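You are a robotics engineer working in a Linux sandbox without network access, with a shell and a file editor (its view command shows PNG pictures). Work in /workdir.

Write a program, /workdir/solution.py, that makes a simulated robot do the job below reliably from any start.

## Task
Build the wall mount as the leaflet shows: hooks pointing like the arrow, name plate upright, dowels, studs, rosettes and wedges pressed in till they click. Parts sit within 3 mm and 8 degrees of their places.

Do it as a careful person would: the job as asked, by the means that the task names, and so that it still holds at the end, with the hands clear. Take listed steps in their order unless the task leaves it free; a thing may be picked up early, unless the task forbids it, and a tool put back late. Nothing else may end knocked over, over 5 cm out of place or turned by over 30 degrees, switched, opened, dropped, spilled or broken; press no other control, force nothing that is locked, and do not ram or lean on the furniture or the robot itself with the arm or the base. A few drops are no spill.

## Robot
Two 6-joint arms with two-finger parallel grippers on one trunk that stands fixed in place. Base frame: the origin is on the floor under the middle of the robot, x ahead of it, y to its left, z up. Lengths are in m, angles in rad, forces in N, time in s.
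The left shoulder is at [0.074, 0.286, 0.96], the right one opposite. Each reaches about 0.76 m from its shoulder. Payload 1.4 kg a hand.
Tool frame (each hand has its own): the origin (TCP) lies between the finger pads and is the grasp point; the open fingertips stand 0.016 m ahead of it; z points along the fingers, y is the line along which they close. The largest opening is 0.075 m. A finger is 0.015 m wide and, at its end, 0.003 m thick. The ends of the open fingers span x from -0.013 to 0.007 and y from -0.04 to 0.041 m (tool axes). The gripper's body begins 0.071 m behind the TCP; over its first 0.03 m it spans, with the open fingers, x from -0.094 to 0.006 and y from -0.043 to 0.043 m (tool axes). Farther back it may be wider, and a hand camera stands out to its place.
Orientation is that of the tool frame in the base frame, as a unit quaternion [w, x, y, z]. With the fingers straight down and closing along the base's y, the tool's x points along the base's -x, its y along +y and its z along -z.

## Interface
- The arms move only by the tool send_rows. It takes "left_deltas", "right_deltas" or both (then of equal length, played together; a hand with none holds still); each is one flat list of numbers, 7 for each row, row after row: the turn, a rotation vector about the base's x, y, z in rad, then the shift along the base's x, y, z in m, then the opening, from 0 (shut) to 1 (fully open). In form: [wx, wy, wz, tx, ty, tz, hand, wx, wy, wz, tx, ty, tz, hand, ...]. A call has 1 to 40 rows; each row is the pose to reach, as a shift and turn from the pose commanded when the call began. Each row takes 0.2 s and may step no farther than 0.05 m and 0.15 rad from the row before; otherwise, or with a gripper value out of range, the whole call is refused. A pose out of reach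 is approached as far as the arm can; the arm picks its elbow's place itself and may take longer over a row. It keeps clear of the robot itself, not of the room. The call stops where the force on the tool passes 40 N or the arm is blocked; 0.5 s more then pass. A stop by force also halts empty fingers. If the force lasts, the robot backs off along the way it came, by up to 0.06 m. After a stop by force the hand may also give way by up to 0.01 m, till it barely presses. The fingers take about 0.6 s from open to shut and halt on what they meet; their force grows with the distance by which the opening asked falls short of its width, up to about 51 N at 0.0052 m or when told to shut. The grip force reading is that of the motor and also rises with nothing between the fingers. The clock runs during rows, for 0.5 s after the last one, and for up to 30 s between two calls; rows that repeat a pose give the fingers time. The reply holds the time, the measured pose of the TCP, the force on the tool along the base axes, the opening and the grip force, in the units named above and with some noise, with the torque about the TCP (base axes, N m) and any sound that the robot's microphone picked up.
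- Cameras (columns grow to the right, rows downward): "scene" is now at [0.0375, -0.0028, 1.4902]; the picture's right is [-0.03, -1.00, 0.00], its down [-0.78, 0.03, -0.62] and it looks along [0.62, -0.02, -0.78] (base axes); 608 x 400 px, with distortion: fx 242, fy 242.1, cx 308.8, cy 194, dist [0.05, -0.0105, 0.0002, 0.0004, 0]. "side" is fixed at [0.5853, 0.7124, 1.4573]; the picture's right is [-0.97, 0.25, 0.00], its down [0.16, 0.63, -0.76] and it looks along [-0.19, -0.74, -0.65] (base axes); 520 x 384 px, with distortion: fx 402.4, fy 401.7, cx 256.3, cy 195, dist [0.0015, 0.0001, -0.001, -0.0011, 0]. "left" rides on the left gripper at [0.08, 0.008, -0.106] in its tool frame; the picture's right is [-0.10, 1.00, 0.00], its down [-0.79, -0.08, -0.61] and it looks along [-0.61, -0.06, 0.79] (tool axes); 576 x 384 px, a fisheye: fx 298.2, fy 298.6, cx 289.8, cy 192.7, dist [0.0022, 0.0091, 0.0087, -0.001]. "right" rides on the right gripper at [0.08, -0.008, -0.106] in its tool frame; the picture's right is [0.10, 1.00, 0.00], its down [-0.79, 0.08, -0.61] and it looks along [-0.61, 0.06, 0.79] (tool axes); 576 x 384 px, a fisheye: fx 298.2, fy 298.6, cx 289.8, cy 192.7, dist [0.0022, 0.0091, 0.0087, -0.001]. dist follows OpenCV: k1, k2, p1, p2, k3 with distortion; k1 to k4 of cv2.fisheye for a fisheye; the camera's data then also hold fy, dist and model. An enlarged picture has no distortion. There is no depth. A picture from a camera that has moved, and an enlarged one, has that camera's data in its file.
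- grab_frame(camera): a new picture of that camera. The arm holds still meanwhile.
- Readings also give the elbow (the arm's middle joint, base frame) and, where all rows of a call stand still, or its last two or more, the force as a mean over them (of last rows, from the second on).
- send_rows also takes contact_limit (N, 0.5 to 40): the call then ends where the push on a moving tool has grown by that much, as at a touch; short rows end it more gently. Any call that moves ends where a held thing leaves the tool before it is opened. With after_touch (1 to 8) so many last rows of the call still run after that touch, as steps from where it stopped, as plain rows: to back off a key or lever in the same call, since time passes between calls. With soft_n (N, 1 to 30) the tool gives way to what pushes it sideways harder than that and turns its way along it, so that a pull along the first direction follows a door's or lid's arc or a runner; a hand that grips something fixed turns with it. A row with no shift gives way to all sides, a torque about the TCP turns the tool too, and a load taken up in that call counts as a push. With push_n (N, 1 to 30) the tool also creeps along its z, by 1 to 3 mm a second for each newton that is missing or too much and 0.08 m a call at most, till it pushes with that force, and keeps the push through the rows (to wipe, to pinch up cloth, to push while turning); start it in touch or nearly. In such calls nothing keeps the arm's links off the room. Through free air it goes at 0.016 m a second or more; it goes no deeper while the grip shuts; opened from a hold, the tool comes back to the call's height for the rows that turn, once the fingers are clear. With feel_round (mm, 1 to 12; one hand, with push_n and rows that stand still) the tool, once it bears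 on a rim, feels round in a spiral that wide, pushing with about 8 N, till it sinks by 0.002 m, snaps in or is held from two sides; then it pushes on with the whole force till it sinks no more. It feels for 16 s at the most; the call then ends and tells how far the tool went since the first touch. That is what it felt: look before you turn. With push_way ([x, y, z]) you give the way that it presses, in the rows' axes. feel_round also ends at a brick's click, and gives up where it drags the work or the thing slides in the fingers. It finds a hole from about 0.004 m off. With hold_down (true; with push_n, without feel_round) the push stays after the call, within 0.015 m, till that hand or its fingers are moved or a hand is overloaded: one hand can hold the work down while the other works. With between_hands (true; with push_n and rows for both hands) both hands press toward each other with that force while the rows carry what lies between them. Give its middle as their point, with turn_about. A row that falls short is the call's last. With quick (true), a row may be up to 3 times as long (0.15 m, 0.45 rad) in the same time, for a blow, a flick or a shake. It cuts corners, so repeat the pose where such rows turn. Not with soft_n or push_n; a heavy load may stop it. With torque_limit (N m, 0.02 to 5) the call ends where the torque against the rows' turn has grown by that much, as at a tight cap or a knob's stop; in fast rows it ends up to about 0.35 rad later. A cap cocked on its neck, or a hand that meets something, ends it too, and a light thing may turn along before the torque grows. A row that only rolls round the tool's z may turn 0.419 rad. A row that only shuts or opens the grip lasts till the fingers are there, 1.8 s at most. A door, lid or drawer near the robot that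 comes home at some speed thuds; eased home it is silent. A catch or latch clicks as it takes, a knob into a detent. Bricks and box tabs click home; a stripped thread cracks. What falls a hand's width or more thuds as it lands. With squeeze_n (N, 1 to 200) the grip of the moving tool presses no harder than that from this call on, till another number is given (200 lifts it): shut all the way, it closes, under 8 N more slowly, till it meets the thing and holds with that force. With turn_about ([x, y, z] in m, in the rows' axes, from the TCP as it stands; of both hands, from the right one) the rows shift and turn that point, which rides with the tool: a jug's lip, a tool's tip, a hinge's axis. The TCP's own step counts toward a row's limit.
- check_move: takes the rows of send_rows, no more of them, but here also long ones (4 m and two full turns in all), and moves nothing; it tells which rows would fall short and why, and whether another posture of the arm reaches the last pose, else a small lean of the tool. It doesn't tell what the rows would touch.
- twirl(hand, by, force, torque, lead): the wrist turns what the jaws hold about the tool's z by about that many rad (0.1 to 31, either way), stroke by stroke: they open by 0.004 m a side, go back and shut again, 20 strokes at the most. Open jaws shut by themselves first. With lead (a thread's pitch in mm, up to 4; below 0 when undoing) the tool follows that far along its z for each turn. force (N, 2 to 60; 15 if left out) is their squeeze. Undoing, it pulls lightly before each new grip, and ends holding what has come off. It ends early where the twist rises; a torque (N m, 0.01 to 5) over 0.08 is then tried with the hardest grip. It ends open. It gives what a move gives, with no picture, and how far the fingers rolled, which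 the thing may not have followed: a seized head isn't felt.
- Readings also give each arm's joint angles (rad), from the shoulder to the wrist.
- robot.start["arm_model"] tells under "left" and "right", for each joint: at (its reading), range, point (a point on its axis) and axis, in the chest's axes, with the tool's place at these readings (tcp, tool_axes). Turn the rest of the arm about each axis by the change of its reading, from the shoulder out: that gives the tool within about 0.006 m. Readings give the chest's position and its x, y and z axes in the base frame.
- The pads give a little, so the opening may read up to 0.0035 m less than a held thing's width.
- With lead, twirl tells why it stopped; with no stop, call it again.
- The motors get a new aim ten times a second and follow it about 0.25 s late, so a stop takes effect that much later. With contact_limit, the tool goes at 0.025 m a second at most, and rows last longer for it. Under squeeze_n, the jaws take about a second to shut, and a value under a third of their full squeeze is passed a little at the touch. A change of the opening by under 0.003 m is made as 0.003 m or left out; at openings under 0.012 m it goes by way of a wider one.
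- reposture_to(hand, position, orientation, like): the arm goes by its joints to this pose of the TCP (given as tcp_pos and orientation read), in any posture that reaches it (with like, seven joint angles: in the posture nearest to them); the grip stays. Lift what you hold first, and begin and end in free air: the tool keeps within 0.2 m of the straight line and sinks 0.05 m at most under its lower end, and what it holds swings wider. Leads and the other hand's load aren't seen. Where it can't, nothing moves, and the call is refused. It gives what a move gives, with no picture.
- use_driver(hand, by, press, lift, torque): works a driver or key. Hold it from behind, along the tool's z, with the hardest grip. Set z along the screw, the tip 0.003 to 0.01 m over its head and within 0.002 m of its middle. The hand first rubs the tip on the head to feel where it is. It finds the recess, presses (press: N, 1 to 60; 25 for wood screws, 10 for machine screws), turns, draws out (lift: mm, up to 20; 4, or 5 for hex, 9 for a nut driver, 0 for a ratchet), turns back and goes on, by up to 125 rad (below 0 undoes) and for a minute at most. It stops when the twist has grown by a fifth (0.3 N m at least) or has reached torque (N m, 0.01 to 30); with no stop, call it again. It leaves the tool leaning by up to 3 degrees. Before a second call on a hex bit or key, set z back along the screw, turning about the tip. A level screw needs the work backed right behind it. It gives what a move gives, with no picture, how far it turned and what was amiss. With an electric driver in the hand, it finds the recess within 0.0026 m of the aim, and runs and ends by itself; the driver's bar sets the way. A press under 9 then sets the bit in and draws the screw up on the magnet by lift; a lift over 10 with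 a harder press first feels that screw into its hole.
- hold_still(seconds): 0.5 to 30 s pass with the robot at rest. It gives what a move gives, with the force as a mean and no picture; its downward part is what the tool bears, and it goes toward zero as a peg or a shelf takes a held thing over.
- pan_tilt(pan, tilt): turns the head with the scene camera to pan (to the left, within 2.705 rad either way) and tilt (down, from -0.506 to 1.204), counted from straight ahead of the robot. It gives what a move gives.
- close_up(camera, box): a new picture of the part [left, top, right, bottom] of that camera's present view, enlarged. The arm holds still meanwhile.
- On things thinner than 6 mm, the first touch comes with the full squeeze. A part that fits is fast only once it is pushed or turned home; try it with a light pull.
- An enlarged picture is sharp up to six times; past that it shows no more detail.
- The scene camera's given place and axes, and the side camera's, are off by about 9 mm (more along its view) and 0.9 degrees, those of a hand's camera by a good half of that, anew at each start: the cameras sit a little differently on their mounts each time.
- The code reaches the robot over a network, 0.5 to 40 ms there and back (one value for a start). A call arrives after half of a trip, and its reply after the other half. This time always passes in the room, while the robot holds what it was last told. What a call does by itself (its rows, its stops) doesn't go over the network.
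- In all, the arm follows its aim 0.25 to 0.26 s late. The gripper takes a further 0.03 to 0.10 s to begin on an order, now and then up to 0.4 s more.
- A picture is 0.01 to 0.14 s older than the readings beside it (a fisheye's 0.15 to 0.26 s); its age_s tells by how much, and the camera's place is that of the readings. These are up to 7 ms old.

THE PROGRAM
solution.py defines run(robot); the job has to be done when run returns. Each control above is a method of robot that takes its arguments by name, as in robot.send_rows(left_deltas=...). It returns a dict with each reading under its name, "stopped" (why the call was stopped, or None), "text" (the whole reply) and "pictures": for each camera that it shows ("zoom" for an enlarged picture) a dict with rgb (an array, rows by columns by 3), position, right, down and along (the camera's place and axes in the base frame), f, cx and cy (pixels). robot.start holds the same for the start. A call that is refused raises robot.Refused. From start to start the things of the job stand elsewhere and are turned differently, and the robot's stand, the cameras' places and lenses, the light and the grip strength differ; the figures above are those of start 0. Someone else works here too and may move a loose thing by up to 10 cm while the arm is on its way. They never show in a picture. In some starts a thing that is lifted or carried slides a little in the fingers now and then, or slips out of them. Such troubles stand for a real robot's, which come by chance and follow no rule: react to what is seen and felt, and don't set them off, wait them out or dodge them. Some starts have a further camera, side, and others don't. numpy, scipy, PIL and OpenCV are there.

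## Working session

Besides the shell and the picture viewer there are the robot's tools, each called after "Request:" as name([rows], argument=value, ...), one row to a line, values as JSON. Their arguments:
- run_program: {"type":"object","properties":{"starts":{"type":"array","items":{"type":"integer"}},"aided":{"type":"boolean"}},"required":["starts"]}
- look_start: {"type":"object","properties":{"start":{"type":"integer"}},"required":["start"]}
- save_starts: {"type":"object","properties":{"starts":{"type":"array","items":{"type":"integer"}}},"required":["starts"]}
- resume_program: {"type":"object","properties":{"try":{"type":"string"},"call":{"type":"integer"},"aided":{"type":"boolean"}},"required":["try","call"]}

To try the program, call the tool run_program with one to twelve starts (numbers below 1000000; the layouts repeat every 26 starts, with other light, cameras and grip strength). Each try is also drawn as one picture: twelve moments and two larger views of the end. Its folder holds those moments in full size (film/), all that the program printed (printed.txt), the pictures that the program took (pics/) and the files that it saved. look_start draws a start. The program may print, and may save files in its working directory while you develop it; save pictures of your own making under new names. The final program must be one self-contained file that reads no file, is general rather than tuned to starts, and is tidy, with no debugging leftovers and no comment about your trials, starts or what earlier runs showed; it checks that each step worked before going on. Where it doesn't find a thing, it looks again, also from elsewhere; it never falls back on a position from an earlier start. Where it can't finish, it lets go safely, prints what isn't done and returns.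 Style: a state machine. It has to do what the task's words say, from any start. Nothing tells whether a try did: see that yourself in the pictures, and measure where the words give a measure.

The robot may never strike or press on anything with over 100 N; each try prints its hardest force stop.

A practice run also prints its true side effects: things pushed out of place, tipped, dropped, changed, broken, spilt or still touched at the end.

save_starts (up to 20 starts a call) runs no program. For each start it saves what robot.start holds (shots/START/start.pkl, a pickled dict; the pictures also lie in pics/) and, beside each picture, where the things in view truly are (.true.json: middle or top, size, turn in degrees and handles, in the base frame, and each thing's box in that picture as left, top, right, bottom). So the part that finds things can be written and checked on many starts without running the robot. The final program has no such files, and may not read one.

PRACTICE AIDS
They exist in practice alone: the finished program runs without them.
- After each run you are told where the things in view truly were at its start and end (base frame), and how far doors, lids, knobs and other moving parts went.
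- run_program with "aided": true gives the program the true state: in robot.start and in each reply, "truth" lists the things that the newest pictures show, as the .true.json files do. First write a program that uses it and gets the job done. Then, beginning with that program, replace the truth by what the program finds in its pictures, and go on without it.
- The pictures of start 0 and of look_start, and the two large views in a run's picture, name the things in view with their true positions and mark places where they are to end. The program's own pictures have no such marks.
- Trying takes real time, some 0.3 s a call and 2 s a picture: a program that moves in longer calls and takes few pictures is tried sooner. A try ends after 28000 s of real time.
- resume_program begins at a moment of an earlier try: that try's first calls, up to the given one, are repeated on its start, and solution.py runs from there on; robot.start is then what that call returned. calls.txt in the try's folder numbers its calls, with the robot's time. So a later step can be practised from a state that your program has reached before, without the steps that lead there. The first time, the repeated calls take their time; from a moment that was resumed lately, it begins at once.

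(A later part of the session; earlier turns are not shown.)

```bash
cd /workdir && sed -n 1,330p src/70_job.py
```

```text
# ---------------------------------------------------------------- the job

State = enum.Enum("State", "PREPARE SURVEY CALIBRATE PLAN SEARCH EXAMINE APPROACH GRASP CARRY ALIGN DRAW ENTER PUSH "
                           "RELEASE CHECK PRESS DRAG RECOVER FINISH")
# Tool poses of the left hand from which its camera sees the tray: place, yaw and tilt in degrees.
CALIBRATION_POSES = [((-0.1, 0.1, 0.17), 0, 35), ((-0.08, 0.12, 0.15), -80, 10), ((-0.12, 0, 0.16), -30, 20),
                     ((-0.1, 0.25, 0.15), 60, 15), ((-0.05, 0.3, 0.14), 0, 30)]
SEARCH_POSES = [((-0.02, 0.1, 0.2), 0, 0), ((0, 0.36, 0.2), 0, 0), ((0.1, 0.3, 0.2), 0, 15),
                ((-0.1, 0.2, 0.2), -80, 0), ((-0.1, 0.45, 0.2), 60, 0)]
# How far along the line of sight, where the camera is least sure, a part is aimed off at each try to enter.
ENTRY_OFFSETS = np.array([0, 0, 0, -0.8, 0.8, -1.6, 1.6]) * MM
# How far behind its middle, away from the hook, a wedge is pressed at each try.
WEDGE_OFFSETS = np.array([3.2, 2.2, 4.2, 1.5, 3.2, 2.2]) * MM
MOST_SETBACKS = 60


class Job:
    """The state machine. Each state is a method that returns the next state; whatever goes wrong leads to RECOVER."""

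    def __init__(self, robot):
        self.rig = Rig(robot)
        self.bench = None
        self.arm = self.part = self.transfer = self.target = self.held = self.in_hand = self.intended = None
        self.drifts = []
        self.setbacks = 0.0
        self.tries = Counter()

    def run(self):
        state = State.PREPARE
        state = resumed(self, state)  # dev
        while state:
            log("==", state.name, self.part and self.part.kind.name, "%.0f s, cpu %.0f, %d MB" % (time.time() - STARTED, time.process_time(), __import__("resource").getrusage(0).ru_maxrss / 1000))  # dev
            checkpoint(self, state)  # dev
            try:
                state = getattr(self, state.name.lower())()
            except Exception as trouble:
                self.note(f"{state.name.lower()}: {trouble}")
                if not isinstance(trouble, Trouble): log("CRASH", __import__("traceback").format_exc())  # dev
                state = None if state is State.FINISH else State.RECOVER if self.bench else State.FINISH
            if state and self.setbacks > MOST_SETBACKS + (0 if self.held is None else 5):
                state = State.FINISH

    def note(self, setback):
        print(setback)
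        self.setbacks += 1

    # ------------------------------------------------------------ looking

    def look(self, pressing=False):
        held = [] if self.held is None else [(self.part.kind.shape, self.held)]
        return self.rig.look(self.arm, self.bench.things(self.part if held else None), held, pressing)

    def fingers_in(self, view):
        """The gripper's shape and pose in a view of the hand's camera."""
        return gripper_shape(round(self.arm.gap / MM)), view.pose @ inverse(self.arm.mount)

    def hiding(self, view, part):
        """What may hide a part in a view of the hand's camera: the fingers, the tray, and other parts."""
        near = [other for other in self.bench.parts if other is not part
                and np.linalg.norm(other.middle - view.eye) < np.linalg.norm(part.middle - view.eye) + 0.1]
        return [self.fingers_in(view), (TRAY, np.eye(4)), *shapes_of(near)]

    def shows(self, view, part):
        return share_shown(view, part.kind.shape, part.pose, self.hiding(view, part)) > 0.35

    def refit(self, part, wide, earlier=()):
        """Finds a part that stands by itself anew in a view of the hand's camera. Returns whether it is there."""
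        close, others = self.rig.look_closely(self.arm, wide, part), self.hiding(wide, part)
        support, T = fit_at_rest(part, close, others, earlier, self.bench.open_places())
        log("refit", part.kind.name, short(difference(T, part.pose)), support, "at", (T[:3, 3] / MM).round(1))  # dev
        snap("refit", close, [(part.kind.shape, T)], others=others)  # dev
        if support < (0.35 if earlier or part.place or part.kind is HOOK
                      else max(0.53 - 0.06 * self.bench.doubted(part.kind), 0.35)):
            return False
        if part.place and T[2, 3] < part.place.pose[2, 3]:
            sight = wide.eye - part.middle
            T = shifted(T, sight * (part.place.pose - T)[2, 3] / max(sight[2], 0.04))
        part.pose, part.seen_closely, part.doubtful = T, True, False
        return True

    def look_at_held(self, pressing=False):
        """Finds the part in the fingers anew, unless other parts hide it, and sets its pose. Returns the wide view."""
        if abs(self.held_width() - self.transfer.width) > 3 * MM:
            raise Trouble(f"the fingers are {self.arm.gap / MM:.1f} mm apart, which is not the part's width")
        view, part = self.look(pressing), self.part
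        shape, tool, others = part.kind.shape, self.fingers_in(view)[1], self.hiding(view, part)
        part.pose = tool @ self.held
        shown = share_shown(view, shape, part.pose, others) / (share_shown(view, shape, part.pose, others[:2]) + 0.01)
        if shown < 0.48:
            log("held hidden", shown, "at", (part.pose[:3, 3] / MM).round(1))  # dev
            return view
        close, others[0] = self.rig.look_closely(self.arm, view, part), (gripper_shape(round(self.arm.gap / MM) + 0.8), tool)
        still = self.in_hand and keeps_still(close, self.in_hand, shape, part.pose, others[0])
        support, T = fit_in_fingers(close, shape, part.pose, tool, others, still, pressing, 0.3 * (1 - shown))
        self.in_hand = close
        log("held", short(difference(inverse(tool) @ T, self.held)), support, shown, "still" if still else "moved", "at", (T[:3, 3] / MM).round(1), "axis", (T[:2, 2] / DEG).round(1))  # dev
        snap("held", close, [(part.kind.shape, T)], others=others)  # dev
        if support > 0.35:
            part.pose, self.held = T, inverse(tool) @ T
        elif not pressing:
            raise Trouble(f"the {part.kind.name} does not show in the fingers as it should")
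        return view

    def held_width(self):
        return self.arm.gap + 1.5 * MM

    def look_from(self, arm, place, yaw, tilt):
        """Takes the arm to a pose that is given for the left hand. Returns its camera's view, or None."""
        self.take(arm)
        T = tool_pose(np.multiply(place, (1, arm.side, 1)), yaw * DEG * arm.side, tilt * DEG)
        self.rig.travel(arm, arm.within_reach(T), self.bench.relief(), FULL_GAP)
        if not arm.mount_known:
            self.rig.find_fingers(arm)
        return self.look() if arm.mount_known else None

    def take_stock(self, view, around, reach, hints=()):
        """Takes stock of the parts within that distance of a point, by a view of the hand's camera."""
        flat = mosaic([view], *(around[:2, None] + (-reach, reach)), grain=0.5 * MM)
        self.bench.take_stock(flat, [self.fingers_in(view)], hints)

    def look_around(self, view):
        """Looks for the part in the rest of this view, since it is not where it was taken to be."""
        part, bench = self.part, self.bench
        self.note(f"The {part.kind.name} is not where it was taken to be.")
        bench.parts.remove(part)
        bench.doubts.append(part)
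        missing = bench.missing(part.kind)
        self.take_stock(view, part.middle, 0.16, [part.middle])
        return State.PLAN if bench.missing(part.kind) < missing else State.SURVEY

    def check_guides(self, view):
        """Makes sure that the parts through and along which the held one is to go are in their places."""
        for guide in self.bench.guides_of(self.target.place):
            if self.shows(view, guide):
                T, weights = fit_pose([view], guide.kind.shape, guide.pose, likely_moves(1 * MM, 1e-5, 1e-4, 1 * DEG),
                                      self.hiding(view, guide), (4 * MM, 2 * MM, 0.8 * MM))
                log("guide", guide.kind.name, short(difference(T, guide.place.pose)), len(weights), weights.mean())  # dev
                if weights.mean() > 0.25:
                    guide.pose = guide.pose if guide.kind is HOOK else T
                elif not self.tries[guide, self.target.place]:
                    self.tries[guide, self.target.place] += 1
                    raise Trouble(f"the {guide.kind.name} does not show in its place")

    # ------------------------------------------------------------ moving

    def take(self, arm):
        """Makes this the working arm, with the other one out of its way."""
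        self.arm = arm
        for other in self.rig.arms:
            if other is not arm:
                self.rig.park(other, self.bench.relief)

    def plate_is_off(self):
        """Whether the held part is a stud for which the plate's hole lies too far beside the board's."""
        place = self.target.place
        return (self.part.kind is STUD and np.linalg.norm(self.bench.play_at(place)[:2]) > 1.3 * MM
                and self.tries["draw", place] < 5)

    def goal(self):
        """The pose in which the held part is to be let go; a stud has to pass both the plate and the board."""
        play = self.bench.play_at(self.target.place)
        if self.part.kind is STUD and not self.plate_is_off():
            play = np.clip(0.3 * play, -0.4 * MM, 0.4 * MM)
        return nudged(self.target.pose, play)

    def over_mouth(self, height):
        """The held part's pose at that height over the one in which it begins to enter."""
        goal, place = self.goal(), self.target.place
        if place:
            return shifted(goal, place.mouth(height)[:3, 3] - self.target.pose[:3, 3])
        depth = -self.bench.relief(self.part).grown(2).clearance(apply(goal, self.part.kind.shape.skin))
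        return shifted(goal, EZ * (max(depth, 0) + height))

    def allowance(self, view):
        """How far to aim beside the mouth: against the drift of tries that were blocked, and toward the wrist, from
        under which the tool swings away when a peg touches the rim."""
        part = self.part
        swing = 0.004 * ((self.arm.tool @ WRIST)[:3] - part.middle) * is_round(part.kind)
        guess = unit((part.middle - view.eye) * (1, 1, 0)) * ENTRY_OFFSETS[len(self.drifts)]
        return (guess - 0.8 * np.mean(self.drifts or [-swing / 0.8], axis=0)) * (1, 1, 0)

    def choose_release(self, places):
        """Plans anew where to let go of the part as it now lies in the fingers."""
        target = plan_release(self.transfer, self.held, places, self.bench.surroundings(self.part))
        if target is None:
            raise Trouble(f"there is no room to put the {self.part.kind.name} down as it is held")
        self.target = target
        self.setbacks += 0.25
        log("release at", self.target.pose[:3, 3] / MM, lean(self.target.tool), bool(self.target.place))  # dev
        return State.CARRY

    def press_down(self, tool, clicks):
        for force in (17, 24, 30) if clicks else (2,):
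            self.rig.bear(self.arm, tool, force)
            if self.rig.clicked:
                break

    def let_go(self, play):
        """Opens the fingers and draws them back from the part."""
        self.held = None
        self.rig.glide(self.arm, self.arm.tool @ pose(-EZ * self.transfer.retreat), wait=2,
                       opening=min((self.transfer.width + 2 * play) / FULL_GAP, 1.0))

    def set_down(self):
        """Lowers what the hand holds till it meets something, and lets it go."""
        arm = self.arm
        room = self.bench.relief(self.part).clearance(apply(arm.tool, hand_points(arm.gap)))
        self.rig.glide(arm, shifted(arm.aim, -EZ * max(room - 2 * MM, 0)), stride=3 * MM, contact_limit=8)
        self.let_go(4 * MM)

    def hover(self, arm, down, height):
        """Brings the shut fingers to that height over a pose in which they touch a part, steering by the camera."""
        self.take(arm)
        self.intended, goal = down, shifted(down, EZ * height)
        self.rig.travel(arm, arm.raised(goal, goal[2, 3] + 0.025), self.bench.relief(), 0.0)
        self.rig.clicked = False
        self.look()
        back = arm.run_up(goal, self.bench.relief().grown(2), hand_points(0.0))
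        for share in (0.8, 0.5, 0.5, 0.5):
            if self.rig.creep(arm, goal, back, contact_limit=15):
                raise Trouble(f"the fingers met something above the {self.part.kind.name}")
            self.look()
            arm.make_up(goal, share)
            log("miss", short(difference(arm.tool, goal)))  # dev
            if np.linalg.norm((arm.tool - goal)[:2, 3]) < 0.9 * MM:
                break

    def after_push(self):
        """A click tells that the part is home; without one, it takes a look."""
        if not (self.part.place.clicks and self.rig.clicked):
            return State.CHECK
        self.part.pose, self.part.home = self.part.place.pose, True
        log("placed", self.part.kind.name, "clicked")  # dev
        return State.SURVEY

    # ------------------------------------------------------------ states

    def prepare(self):
        """Finds the tray and the leaflet with the head camera."""
        if self.bench is None:
            for arm in self.rig.arms:
                self.rig.follow(arm, [arm.parked])
        for pan, tilt in ((0.0, 1.0), (0.1, 0.9), (-0.1, 1.1)):
            self.rig.call("pan_tilt", pan=pan, tilt=tilt)
            if self.rig.find_tray():
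                self.bench = Bench(self.rig.arms, find_leaflet(self.rig.head), self.bench and self.bench.parts)
                return State.SURVEY
        raise Trouble("the tray is not to be seen")

    def survey(self):
        """Takes stock of the parts with the head camera."""
        self.part = self.intended = None
        self.take(None)
        view = self.rig.overview()
        if view is None:
            self.note("The tray is not where it was seen.")
            return State.PREPARE
        self.bench.take_stock(view)
        return State.PLAN if all(arm.calibrated for arm in self.rig.arms) else State.CALIBRATE

    def calibrate(self):
        """Learns how each arm's readings err, from views of the tray."""
        for arm in self.rig.arms:
            for lookout in CALIBRATION_POSES * 2:
                if not arm.calibrated:
                    self.look_from(arm, *lookout)
            if not arm.calibrated:
                raise Trouble(f"the {arm.hand} hand's camera does not find the tray or the fingers")
        self.bench.ground = self.bench.fixed_things(self.rig.arms)
        return State.PLAN

    def plan(self):
        """Chooses the part to be dealt with next, and what to do with it."""
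        bench, places = self.bench, self.bench.open_places()
        self.transfer = None
        while self.rig.pops:
            bench.loosen_near(self.rig.pops.pop())
        self.part = next((part for part in bench.parts if part.doubtful), None)
        if self.part:
            return State.EXAMINE
        bench.settle()
        self.part = next((part for part in bench.parts if part.place and not part.home), None)
        if self.part:
            return State.PRESS
        if places and give_up(self, places[0].kind): return State.PLAN  # dev
        if not places:
            return State.FINISH
        if not bench.loose(places[0].kind):
            return State.SEARCH
        self.transfer = bench.next_transfer(places, self.rig.arms)
        if self.transfer is None:
            self.part = min(bench.loose(places[0].kind), key=lambda part: part.seen_closely)
            return State.DRAG if self.part.seen_closely else State.EXAMINE
        self.part, self.target = self.transfer.part, self.transfer.target
        self.part.pose = self.transfer.source.pose
        self.setbacks += 0 if self.target.place else 0.25 if self.transfer.cost < 9 else 1
        log("plan", self.transfer.arm.hand, self.transfer.cost, "width", self.transfer.width / MM, *[(lean(s.tool), s.play / MM, (s.pose[:3, 3] / MM).round(1)) for s in (self.transfer.source, self.target)], "grip", (inverse(self.part.pose) @ self.transfer.source.tool)[:3, 3] / MM)  # dev
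        return State.APPROACH

    def search(self):
        """Looks for a missing part with a hand's camera, from another pose each time."""
        kind = self.bench.open_places()[0].kind
        sweep, turn = divmod(self.tries["search", kind], len(SEARCH_POSES))
        self.tries["search", kind] += 1
        if sweep == 4:
            self.note(f"No loose {kind.name} is to be seen.")
            return State.FINISH
        view = self.look_from(self.rig.arms[sweep % 2], *SEARCH_POSES[turn])
        self.take_stock(view, self.arm.tool[:3, 3], 0.25)
        return State.SURVEY if turn == len(SEARCH_POSES) - 1 else State.PLAN

    def examine(self):
        """Takes a hand's camera to where it sees the part well."""
        self.tries["examine", self.part] += 1
        self.setbacks += 0.25
        found = plan_look(self.part, self.rig.arms, self.bench.surroundings())
        if found is None or self.tries["examine", self.part] > 8:
            self.part.seen_closely, self.part.doubtful = True, False
            return State.PLAN
        arm, self.intended = found
        log("examine", arm.hand, lean(self.intended), self.intended[:3, 3] / MM)  # dev
        self.take(arm)
        self.rig.travel(arm, self.intended, self.bench.relief(), FULL_GAP)
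        return State.CHECK

    def approach(self):
        """Comes down to the part in two steps, and finds it anew at each."""
        arm, part, source = self.transfer.arm, self.part, self.transfer.source
        self.take(arm)
        self.intended = source.tool
```

```bash
cd /workdir && sed -n 330,600p src/70_job.py; cat exp/strays.py
```

```text
        self.intended = source.tool
        behind = inverse(source.pose) @ source.tool @ pose(-EZ * self.transfer.retreat)
        T = part.pose @ behind
        self.rig.travel(arm, arm.raised(T, T[2, 3] + 0.05), self.bench.relief(), self.transfer.width + 2 * source.play)
        view = self.look()
        if not self.shows(view, part):
            if not part.seen_closely:
                return State.EXAMINE
        elif not self.refit(part, view):
            return self.look_around(view)
        if self.bench.place_taken_by(part):
            return State.CHECK
        far, turn = apart(part.pose, source.pose)
        if far > 4 * MM or turn > 8 * DEG:
            self.setbacks += 0.25
            return State.PLAN
        T = part.pose
        if self.rig.glide(arm, T @ behind, contact_limit=20) and self.rig.creep(arm, T @ behind, contact_limit=15):
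            raise Trouble("the hand met something above the part")
        near = self.look()
        if self.shows(near, part) and not self.refit(part, near, [view]):
            return self.look_around(near)
        if apart(part.pose, T)[0] > 4 * MM:
            raise Trouble(f"the {part.kind.name} has moved")
        return State.GRASP

    def grasp(self):
        """Brings the fingers round the part, shuts them, and keeps a picture of how it lies between them."""
        arm, part = self.arm, self.part
        grip = inverse(self.transfer.source.pose) @ self.transfer.source.tool
        goal = part.pose @ grip
        for attempt in range(3):
            if self.rig.creep(arm, goal, -goal[:3, 2] * 7 * MM if attempt else None, contact_limit=15):
                raise Trouble(f"the fingers met something beside the {part.kind.name}")
            view = self.look()
            miss = apart(arm.tool, goal)[0]
            log("miss", short(difference(arm.tool, goal)))  # dev
            if miss < 1.4 * MM:
                break
            arm.make_up(goal, 0.7)
        if miss > 3 * MM:
            raise Trouble(f"the fingers stay {miss / MM:.0f} mm short of their place on the {part.kind.name}")
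        self.rig.set_gap(arm, 0)
        if abs(self.held_width() - self.transfer.width) > 3 * MM:
            self.let_go(self.transfer.source.play)
            part.doubtful = True
            raise Trouble(f"the fingers did not shut on the {part.kind.name} as planned")
        self.held, self.in_hand = pinched(inverse(arm.tool) @ part.pose, grip), self.rig.look_closely(arm, view, part)
        snap("grasp", self.in_hand, [(part.kind.shape, arm.tool @ self.held)], others=self.hiding(view, part))  # dev
        self.tries["recover"] = 0
        return State.CARRY

    def carry(self):
        """Takes the part over its target, high enough for the camera to see it past the other parts."""
        arm, relief, skin = self.arm, self.bench.relief(self.part), self.part.kind.shape.skin
        poses = shifted(self.over_mouth(14 * MM), np.outer(np.arange(4) * 15 * MM, EZ))
        tools = poses @ inverse(self.held)
        sights = [relief.openness(tool[None, :3] @ CAMERA, apply(T, skin[::7]))[0] for T, tool in zip(poses, tools)]
        best = (np.minimum(sights, 0.85) - (arm.margin(tools) < 0.05)).argmax()
        self.intended = self.target.tool
        DROP[0] = True  # dev
        self.rig.travel(arm, tools[best], relief, load=apply(self.held, skin[::len(skin) // 300 + 1]),
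                        leaving=[arm.raised(arm.tool, arm.tool[2, 3] + 0.022)])
        self.drifts = []
        return State.ALIGN

    def align(self):
        """Brings the part down to just over its mouth, steering by the camera."""
        arm, part, place = self.arm, self.part, self.target.place
        height = (1.2 if place and not place.travel else 3) * MM
        relief, aimed = self.bench.relief(part).grown(2), None
        for attempt in range(8):
            view = self.look_at_held()
            far, turn = apart(self.target.pose @ inverse(self.held), self.target.tool)
            if far > 3.5 * MM or turn > 4 * DEG:
                return self.choose_release(self.bench.open_places() if place else [])
            if place and attempt < 2:
                self.check_guides(view)
            goal = shifted(self.over_mouth(height), self.allowance(view))
            miss = difference(part.pose, goal)
            log("miss", short(miss))  # dev
            if attempt and fits_mouth(part.kind, miss, (0.85 + 0.15 * attempt) * (1 if place else 2)):
                arm.lag, self.rig.clicked = difference(arm.aim, arm.tool), False
                return State.DRAW if self.plate_is_off() else State.ENTER
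            if attempt:
                arm.make_up(aimed, 0.8 if attempt == 1 else 0.5)
            aimed = goal @ inverse(self.held)
            if not attempt:
                back = arm.run_up(aimed, relief, np.vstack([hand_points(arm.gap), apply(self.held, part.kind.shape.skin)]))
            if self.rig.creep(arm, aimed, back, contact_limit=12):
                raise Trouble(f"the hand or the {part.kind.name} met something on the way down")
        raise Trouble(f"the {part.kind.name} stays {np.linalg.norm(miss[:2]) / MM:.1f} mm off its aim")

    def draw(self):
        """Dips a stud into the plate's hole, and draws that over the hole in the board."""
        arm, place = self.arm, self.target.place
        self.tries["draw", place] += 1
        off = self.bench.play_at(place)[:3]
        dipped = shifted(arm.aim, EZ * (BOARD + 3 * MM - self.part.pose[2, 3]))
        drawn = shifted(dipped, -off - unit(off) * 0.4 * MM * self.tries["draw", place])
        log("draw", off / MM)  # dev
        self.rig.glide(arm, dipped, drawn, stride=1 * MM, contact_limit=12)
        self.rig.glide(arm, shifted(arm.aim, EZ * 0.02), stride=3 * MM)
        return State.ALIGN

    def enter(self):
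        """Lowers the part gently as far as it goes without a push, and looks whether it went in."""
        arm, part, place, start = self.arm, self.part, self.target.place, self.part.pose
        rim = place.last_rim if place else self.over_mouth(0)[2, 3]
        low = max(self.goal()[2, 3], place.pose[2, 3] + 4 * MM if place and place.clicks else -1)
        if place and not place.travel and start[2, 3] < rim + 2.5 * MM:
            return State.RELEASE
        if rim - low < 3 * MM:
            return State.PUSH
        self.rig.glide(arm, shifted(arm.aim, EZ * (low - MM - start[2, 3])), stride=1.5 * MM, contact_limit=12)
        self.look_at_held(pressing=True)
        if part.pose[2, 3] < rim - 2.2 * MM:
            return State.RELEASE if place and self.goal()[2, 3] > max(place.pose[2, 3] + MM, part.pose[2, 3] - 3 * MM) else State.PUSH
        log("BLOCKED")  # dev
        self.rig.glide(arm, shifted(arm.tool, EZ * (self.over_mouth(10 * MM) - part.pose)[2, 3]), stride=3 * MM)
        self.drifts.append(np.clip((part.pose - start)[:3, 3], -MM, MM))
        if len(self.drifts) == len(ENTRY_OFFSETS):
            raise Trouble(f"the {part.kind.name} does not go in")
        return State.ALIGN

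    def push(self):
        """Takes the part all the way down, harder each time until it clicks."""
        part, place, goal = self.part, self.target.place, self.goal()
        clicks, before = place and place.clicks and goal[2, 3] < place.pose[2, 3] + MM, part.pose[2, 3]
        self.press_down(goal @ inverse(self.held), clicks)
        if not (clicks and self.rig.clicked):
            self.look_at_held(pressing=True)
            if place and not place.clicks and min(before, part.pose[2, 3]) > goal[2, 3] + 3 * MM:
                raise Trouble(f"the {part.kind.name} stops short")
        return State.RELEASE

    def release(self):
        """Lets the part go. One that has gone in without a click is still to be pressed."""
        part, place = self.part, self.target.place
        self.let_go(self.target.play)
        if place:
            part.place, part.pose, self.tries["press", place] = place, place.holding(part.pose), 0
            return State.PRESS if place.clicks and not self.rig.clicked else self.after_push()
        fall = self.bench.relief(part).clearance(apply(self.target.pose, part.kind.shape.skin))
        part.pose = nudged(shifted(self.target.pose, -EZ * fall * (fall > 3 * MM)),
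                           difference(part.pose, self.target.pose) * (1, 1, 0, 0, 0, 1))
        return State.CHECK

    def check(self):
        """Looks how the part has come to rest."""
        part = self.part
        view = self.look()
        if not self.shows(view, part):
            self.bench.failures.append(self.arm.tool)
            return State.EXAMINE
        untouched = part.doubtful
        if not self.refit(part, view):
            return self.look_around(view)
        place = part.place or self.bench.place_taken_by(part)
        if place and self.bench.stands_in(part, place):
            log("off by", short(difference(place.nearest(part.pose), place.pose)))  # dev
            part.place, part.pose = place, place.holding(part.pose)
            down = part.pose[2, 3] < place.pose[2, 3] + 1.5 * MM
            part.home = down and (not place.clicks or self.tries["press", place] >= 4)
            log("placed", part.kind.name, short(difference(part.pose, place.pose)), "home", part.home)  # dev
        elif place:
            self.note(f"The {part.kind.name} is off its place.")
            part.place, part.home = None, False
        return State.PLAN if untouched or part.place and not part.home else State.SURVEY

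    def press(self):
        """Presses a part home with the shut fingers; a wedge with their flat side toward its hook."""
        part, place = self.part, self.part.place
        self.tries["press", place] += 1
        proud, found = max(part.pose[2, 3] - place.pose[2, 3], 0), None
        top = apply(part.pose, EZ * part.kind.shape.corners[:, 2].max()) - EZ * proud
        if self.tries["press", place] <= len(WEDGE_OFFSETS):
            arms, surroundings = self.rig.arms, self.bench.surroundings(part)
            found = (plan_touch(top - EX * WEDGE_OFFSETS[self.tries["press", place] - 1], arms, surroundings, yaws=(-90, 90))
                     if part.kind is WEDGE else plan_touch(top, arms, surroundings))
        if found is None:
            self.note(f"The {part.kind.name} cannot be pressed home.")
            return State.FINISH
        arm, down = found
        log("press", arm.hand, lean(down), down[:3, 3] / MM)  # dev
        self.hover(arm, down, proud + 3 * MM)
        self.press_down(down, True)
        self.rig.glide(arm, shifted(down, EZ * (proud + 0.03)))
        return self.after_push()

    def drag(self):
        """Draws a part that no hand can take as it lies into the open, with a fingertip."""
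        self.note(f"No hand can take the {self.part.kind.name} as it lies.")
        self.tries["drag"] += 1
        found = plan_drag(self.part, self.rig.arms, self.bench.surroundings(self.part))
        if found is None or self.tries["drag"] > 8:
            return State.FINISH
        arm, down, stroke = found
        log("drag", arm.hand, lean(down), down[:3, 3] / MM, stroke / MM)  # dev
        self.hover(arm, down, 3 * MM)
        self.rig.bear(arm, down, 4, stroke)
        self.rig.glide(arm, shifted(down, stroke + EZ * 0.03))
        self.part.seen_closely = False
        return State.SURVEY

    def recover(self):
        """Finds a safe way to be rid of what the hand holds, and goes back to looking."""
        arm, part = self.arm, self.part
        if self.intended is not None:
            self.bench.failures.append(self.intended)
            self.intended = None
        if self.held is None:
            return State.SURVEY
        self.tries["recover"] += 1
        for guide in self.bench.guides_of(self.target.place) if self.target.place else ():
            guide.doubtful = True
        self.rig.set_gap(arm, 0)
        if arm.gap < 2 * MM:
            print(f"The {part.kind.name} has left the fingers.")
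            self.held, part.pose, part.seen_closely = None, self.transfer.source.pose, False
            self.bench.failures.append(self.transfer.source.tool)
            return State.SURVEY
        self.transfer = self.transfer._replace(width=self.held_width())
        if self.tries["recover"] < 3:
            return self.choose_release([])
        self.set_down()
        part.pose, part.seen_closely = self.transfer.source.pose, False
        return State.SURVEY

    def finish(self):
        """Tells what is left undone, and takes the hands away."""
        parts = self.bench.parts if self.bench else []
        left = Counter(place.kind.name for place in PLACES if not any(p.place is place and p.home for p in parts))
        inspect(self)  # dev
        print("Not done: " + ", ".join(f"{count} x {name}" for name, count in left.items()) if left else "Done.")
        if self.held is not None:
            self.set_down()
        if self.bench:
            self.take(None)
        return None


def run(robot):
    Job(robot).run()
# strays.py RUNS N [kinds]: how often a dropped part that lies level can be taken
from lib import *
log.__globals__['LOG'][0]=open('/dev/null','w')
N=int(sys.argv[2]);tot=Counter()
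RESTS={'dowel':[1,1,1,1,0],'batten':[0,0,0,1],'plate':[0,0,0,0,1],'stud':[2,2,2,1],'rosette':[1,1,2,3,3],'hook':[1,2,1,2,3],'wedge':[1,1,1,2]}
def cases(run,kind,N):
    rng=np.random.default_rng(1);plans=[];n=-1
    for l in open(f'runs/{run}/log.txt'):
        if l.startswith('== PLAN'): n+=1
        if l.startswith('route ') and (not plans or plans[-1][1]!=n): plans.append((l.split()[1],n))
    ns=[n for k,n in plans if k==kind.name];job=job_at(run,'PLAN',ns[len(ns)//2]);b=job.bench;b.failures=[]
    if not b.loose(kind): return
    part=b.loose(kind)[0];places=[p for p in PLACES if p.kind is kind and p not in [q.place for q in b.parts]];S=b.surroundings(part);src=part.middle
    while N:
        pl=places[rng.integers(len(places))];xy=src[:2]+rng.uniform(0,1)*(pl.pose[:2,3]-src[:2])+rng.normal(0,.04,2)
        if xy[0]<-.22: continue
        r=rng.choice(RESTS[kind.name]);yaw=rng.uniform(-np.pi,np.pi)
        T=flat_pose(*xy,float(S.relief.at(np.r_[xy,0])),yaw)@kind.rests[r].pose
        P=apply(T,kind.shape.skin)
        if S.relief.clearance(P)<-.6*MM or (S.relief.at(P)>P[:,2].min()-MM).mean()<.6: continue
        part.pose=T;N-=1
        yield job,part,places,S,r,yaw
def grippable(part,arms,S):
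    s=Stop(part.kind,grips_of(part.kind),part.pose,arms);n=len(s.tools);s.check(S)
    return 'noreach' if not n else 'noroom' if not len(s.tools) else 'noroute'
if __name__=='__main__':
  for run in sys.argv[1].split(','):
    for kind in KINDS:
        if len(sys.argv)>3 and kind.name not in sys.argv[3]: continue
        out=[];t=time.time()
        for job,part,places,S,r,yaw in cases(run,kind,N):
            T=part.pose;arms=job.rig.arms;tr=plan_transfer(part,places,arms,S,4);res='ok' if tr else 'none';why=[]
            if not tr:
                for k in range(3):
                    why.append(grippable(part,arms,S));d=plan_drag(part,arms,S)
                    if not d: res='nodrag';break
                    part.pose=shifted(part.pose,d[2]);part.pose=shifted(part.pose,-EZ*max(S.relief.clearance(part.skin),0));res='dragno'
                    if plan_transfer(part,places,arms,S,4): res='dragok';break
            elif tr.source.play<2.2*MM: res='tight'
            out.append(res);tot[kind.name,res]+=1
            if res not in('ok','tight'): print('   ',run,kind.name,res,'rest',r,(T[:3,3]/MM).round(),'yaw',round(yaw/DEG),*why,flush=True)
        print(run,kind.name,dict(Counter(out)),'%.0fs'%(time.time()-t),flush=True)
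  print(sorted(tot.items()))
```

```bash
cd /workdir && cat v/s1.txt v/s2.txt; cat lib.py | head -80
```

```text
    022_start83 wedge dragno rest 1 [33. 17. 22.] yaw -68 noroom noroom noroom
    022_start83 wedge dragno rest 1 [  64. -110.   22.] yaw -170 noroom noroom noroom
    022_start83 wedge dragno rest 2 [  52. -228.    9.] yaw 166 noroute noroute noroute
    022_start83 wedge dragno rest 1 [  6. -10.  32.] yaw 122 noroom noroom noroom
    022_start83 wedge dragok rest 1 [  21. -260.    3.] yaw 115 noroom noroom
    022_start83 wedge dragok rest 1 [-5. 25. 32.] yaw -111 noroom
    022_start83 wedge dragno rest 1 [  29. -287.    3.] yaw 167 noroom noroom noroom
    022_start83 wedge dragok rest 1 [-10.  12.  31.] yaw -66 noroom
    022_start83 wedge dragok rest 1 [  10. -283.   18.] yaw -86 noroom noroom
    022_start83 wedge dragok rest 1 [  51. -269.    3.] yaw 112 noroom noroom noroom
    022_start83 wedge dragok rest 1 [  40. -237.    3.] yaw 105 noroom noroom
    022_start83 wedge dragok rest 2 [   2. -217.    9.] yaw 0 noroute
    022_start83 wedge dragno rest 1 [  54. -233.    3.] yaw 176 noroom noroom noroom
    022_start83 wedge dragno rest 1 [  80. -222.    3.] yaw -174 noroom noroom noroom
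    022_start83 wedge dragok rest 1 [  42. -259.    3.] yaw 130 noroom
    022_start83 wedge dragok rest 1 [  30. -114.   22.] yaw -90 noroom noroom
    022_start83 wedge dragok rest 1 [ 25. -73.  37.] yaw -128 noroom
022_start83 wedge {'dragno': 7, 'ok': 13, 'dragok': 10} 147s
[(('wedge', 'dragno'), 7), (('wedge', 'dragok'), 10), (('wedge', 'ok'), 13)]
    022_start78 wedge dragno rest 1 [33. 17. 22.] yaw -68 noroom noroom noroom
    022_start78 wedge dragno rest 1 [  64. -110.   22.] yaw -170 noroom noroom noroom
    022_start78 wedge dragno rest 2 [  52. -228.    9.] yaw 166 noroute noroute noroute
    022_start78 wedge dragok rest 1 [  6. -10.  32.] yaw 122 noroom
    022_start78 wedge dragok rest 1 [-5. 25. 32.] yaw -111 noroom noroom
    022_start78 wedge dragno rest 1 [  29. -287.    3.] yaw 167 noroom noroom noroom
    022_start78 wedge dragok rest 1 [  17. -245.    3.] yaw 139 noroom noroom noroom
    022_start78 wedge dragok rest 1 [-10.  12.  32.] yaw -66 noroom
    022_start78 wedge dragno rest 1 [  54. -233.    3.] yaw 176 noroom noroom noroom
    022_start78 wedge dragno rest 1 [  80. -222.    3.] yaw -174 noroom noroom noroom
    022_start78 wedge dragok rest 1 [  42. -259.    3.] yaw 130 noroom noroom
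    022_start78 wedge dragok rest 1 [ 25. -73.  37.] yaw -128 noroom
022_start78 wedge {'dragno': 6, 'ok': 18, 'dragok': 6} 148s
[(('wedge', 'dragno'), 6), (('wedge', 'dragok'), 6), (('wedge', 'ok'), 18)]
import glob as _g
for _f in sorted(_g.glob('/workdir/src/*.py')): exec(compile(open(_f).read(),_f,'exec'))
import pickle,json,glob,time,sys
np.set_printoptions(precision=4,suppress=True,linewidth=200)
def loadpic(f):
    p=json.load(open(f[:-4]+'.json')); p={k:(np.array(v) if isinstance(v,list) else v) for k,v in p.items()}
    p['rgb']=cv2.imread(f)[:,:,::-1].copy(); return p
def overlay(view,items,scale=2,others=(),gamma=0.8):
    im=cv2.resize((255*(view.rgb/255.)**gamma).astype('u1'),None,fx=scale,fy=scale,interpolation=cv2.INTER_CUBIC)
    for k,(s,T) in enumerate(items):
        o=outline(view,s,T,[x for j,x in enumerate(items) if j!=k]+list(others))
        for u in view.project(o.points):
            cv2.circle(im,(int((u[0]+.5)*scale*16-8),int((u[1]+.5)*scale*16-8)),12,(255,0,0) if k==0 else (0,255,0),-1,cv2.LINE_AA,4)
    return im
def show(ims,out='v/a.png',cols=2):
    h=max(i.shape[0] for i in ims);w=max(i.shape[1] for i in ims);M=np.zeros((h*((len(ims)+cols-1)//cols),w*cols,3),'u1')
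    for k,i in enumerate(ims): M[(k//cols)*h:(k//cols)*h+i.shape[0],(k%cols)*w:(k%cols)*w+i.shape[1]]=i if i.ndim==3 else i[...,None]
    cv2.imwrite('/workdir/'+out,M[:,:,::-1])
def kept(run):
    L=pickle.load(open(f'/workdir/runs/{run}/keep.pkl','rb'))
    for k in L:
        v=View.__new__(View);v.__dict__.update(k['state']);v.blurs={};k['view']=v
    return L
def asview(d):
    v=View.__new__(View);v.__dict__.update(d);v.blurs={};v.faint=.15;return v
def mosaics():
    return {s:{**d,'m':asview(d['m']),'wide':asview(d['wide'])} for s,d in pickle.load(open('/workdir/v/mos.pkl','rb')).items()}
def shape_named(n):
    return gripper_shape(n) if isinstance(n,int) else TRAY if n=='tray' else LEAFLET if n=='leaflet' else next(k for k in KINDS if k.name==n).shape
def fits(run,tag=None,kind=None):
    L=[]
    with open(f'/workdir/runs/{run}/fits.pkl','rb') as f:
        while True:
            try: d=pickle.load(f)
            except EOFError: break
            if tag in (None,d['tag']) and kind in (None,d['items'][0][0]): L.append(SimpleNamespace(run=run,name=d['items'][0][0],T=d['items'][0][1],**d))
    return L
def opened(d):
    f=[picfiles(d.run)[d.shot]]
    d.view=View(loadpic(f[0]));d.view.pose=d.pose;d.shape=shape_named(d.name);d.hid=[(shape_named(n),T) for n,T in d.others];d.tool=d.others[0][1];d.file=f[0]
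    return d
@functools.lru_cache(None)
def picfiles(run):
    calls=[int(l.split()[0][1:]) for l in open(f'/workdir/runs/{run}/log.txt') if l.startswith('  #') and l.split()[1] in ('grab_frame','close_up')]
    fs=sorted((f for f in glob.glob(f'/workdir/runs/{run}/pics/*.png') if '/000_' not in f),key=lambda f:int(f.split('/')[-1].split('_')[0]))
    assert len(fs)==len(calls),(len(fs),len(calls))
    return dict(zip(calls,fs))

def job_at(run,state,nth=-1):
    """The job as it was on the nth entry into a state."""
    calls=[];c=0
    for l in open(f'/workdir/runs/{run}/log.txt'):
        if l.startswith('  #'): c=int(l.split()[0][1:])
        if l.startswith('== '+state): calls.append(c)
    job=Job(SimpleNamespace(start={}));load_state(job,f'/workdir/runs/{run}',calls[nth],state);return job
```

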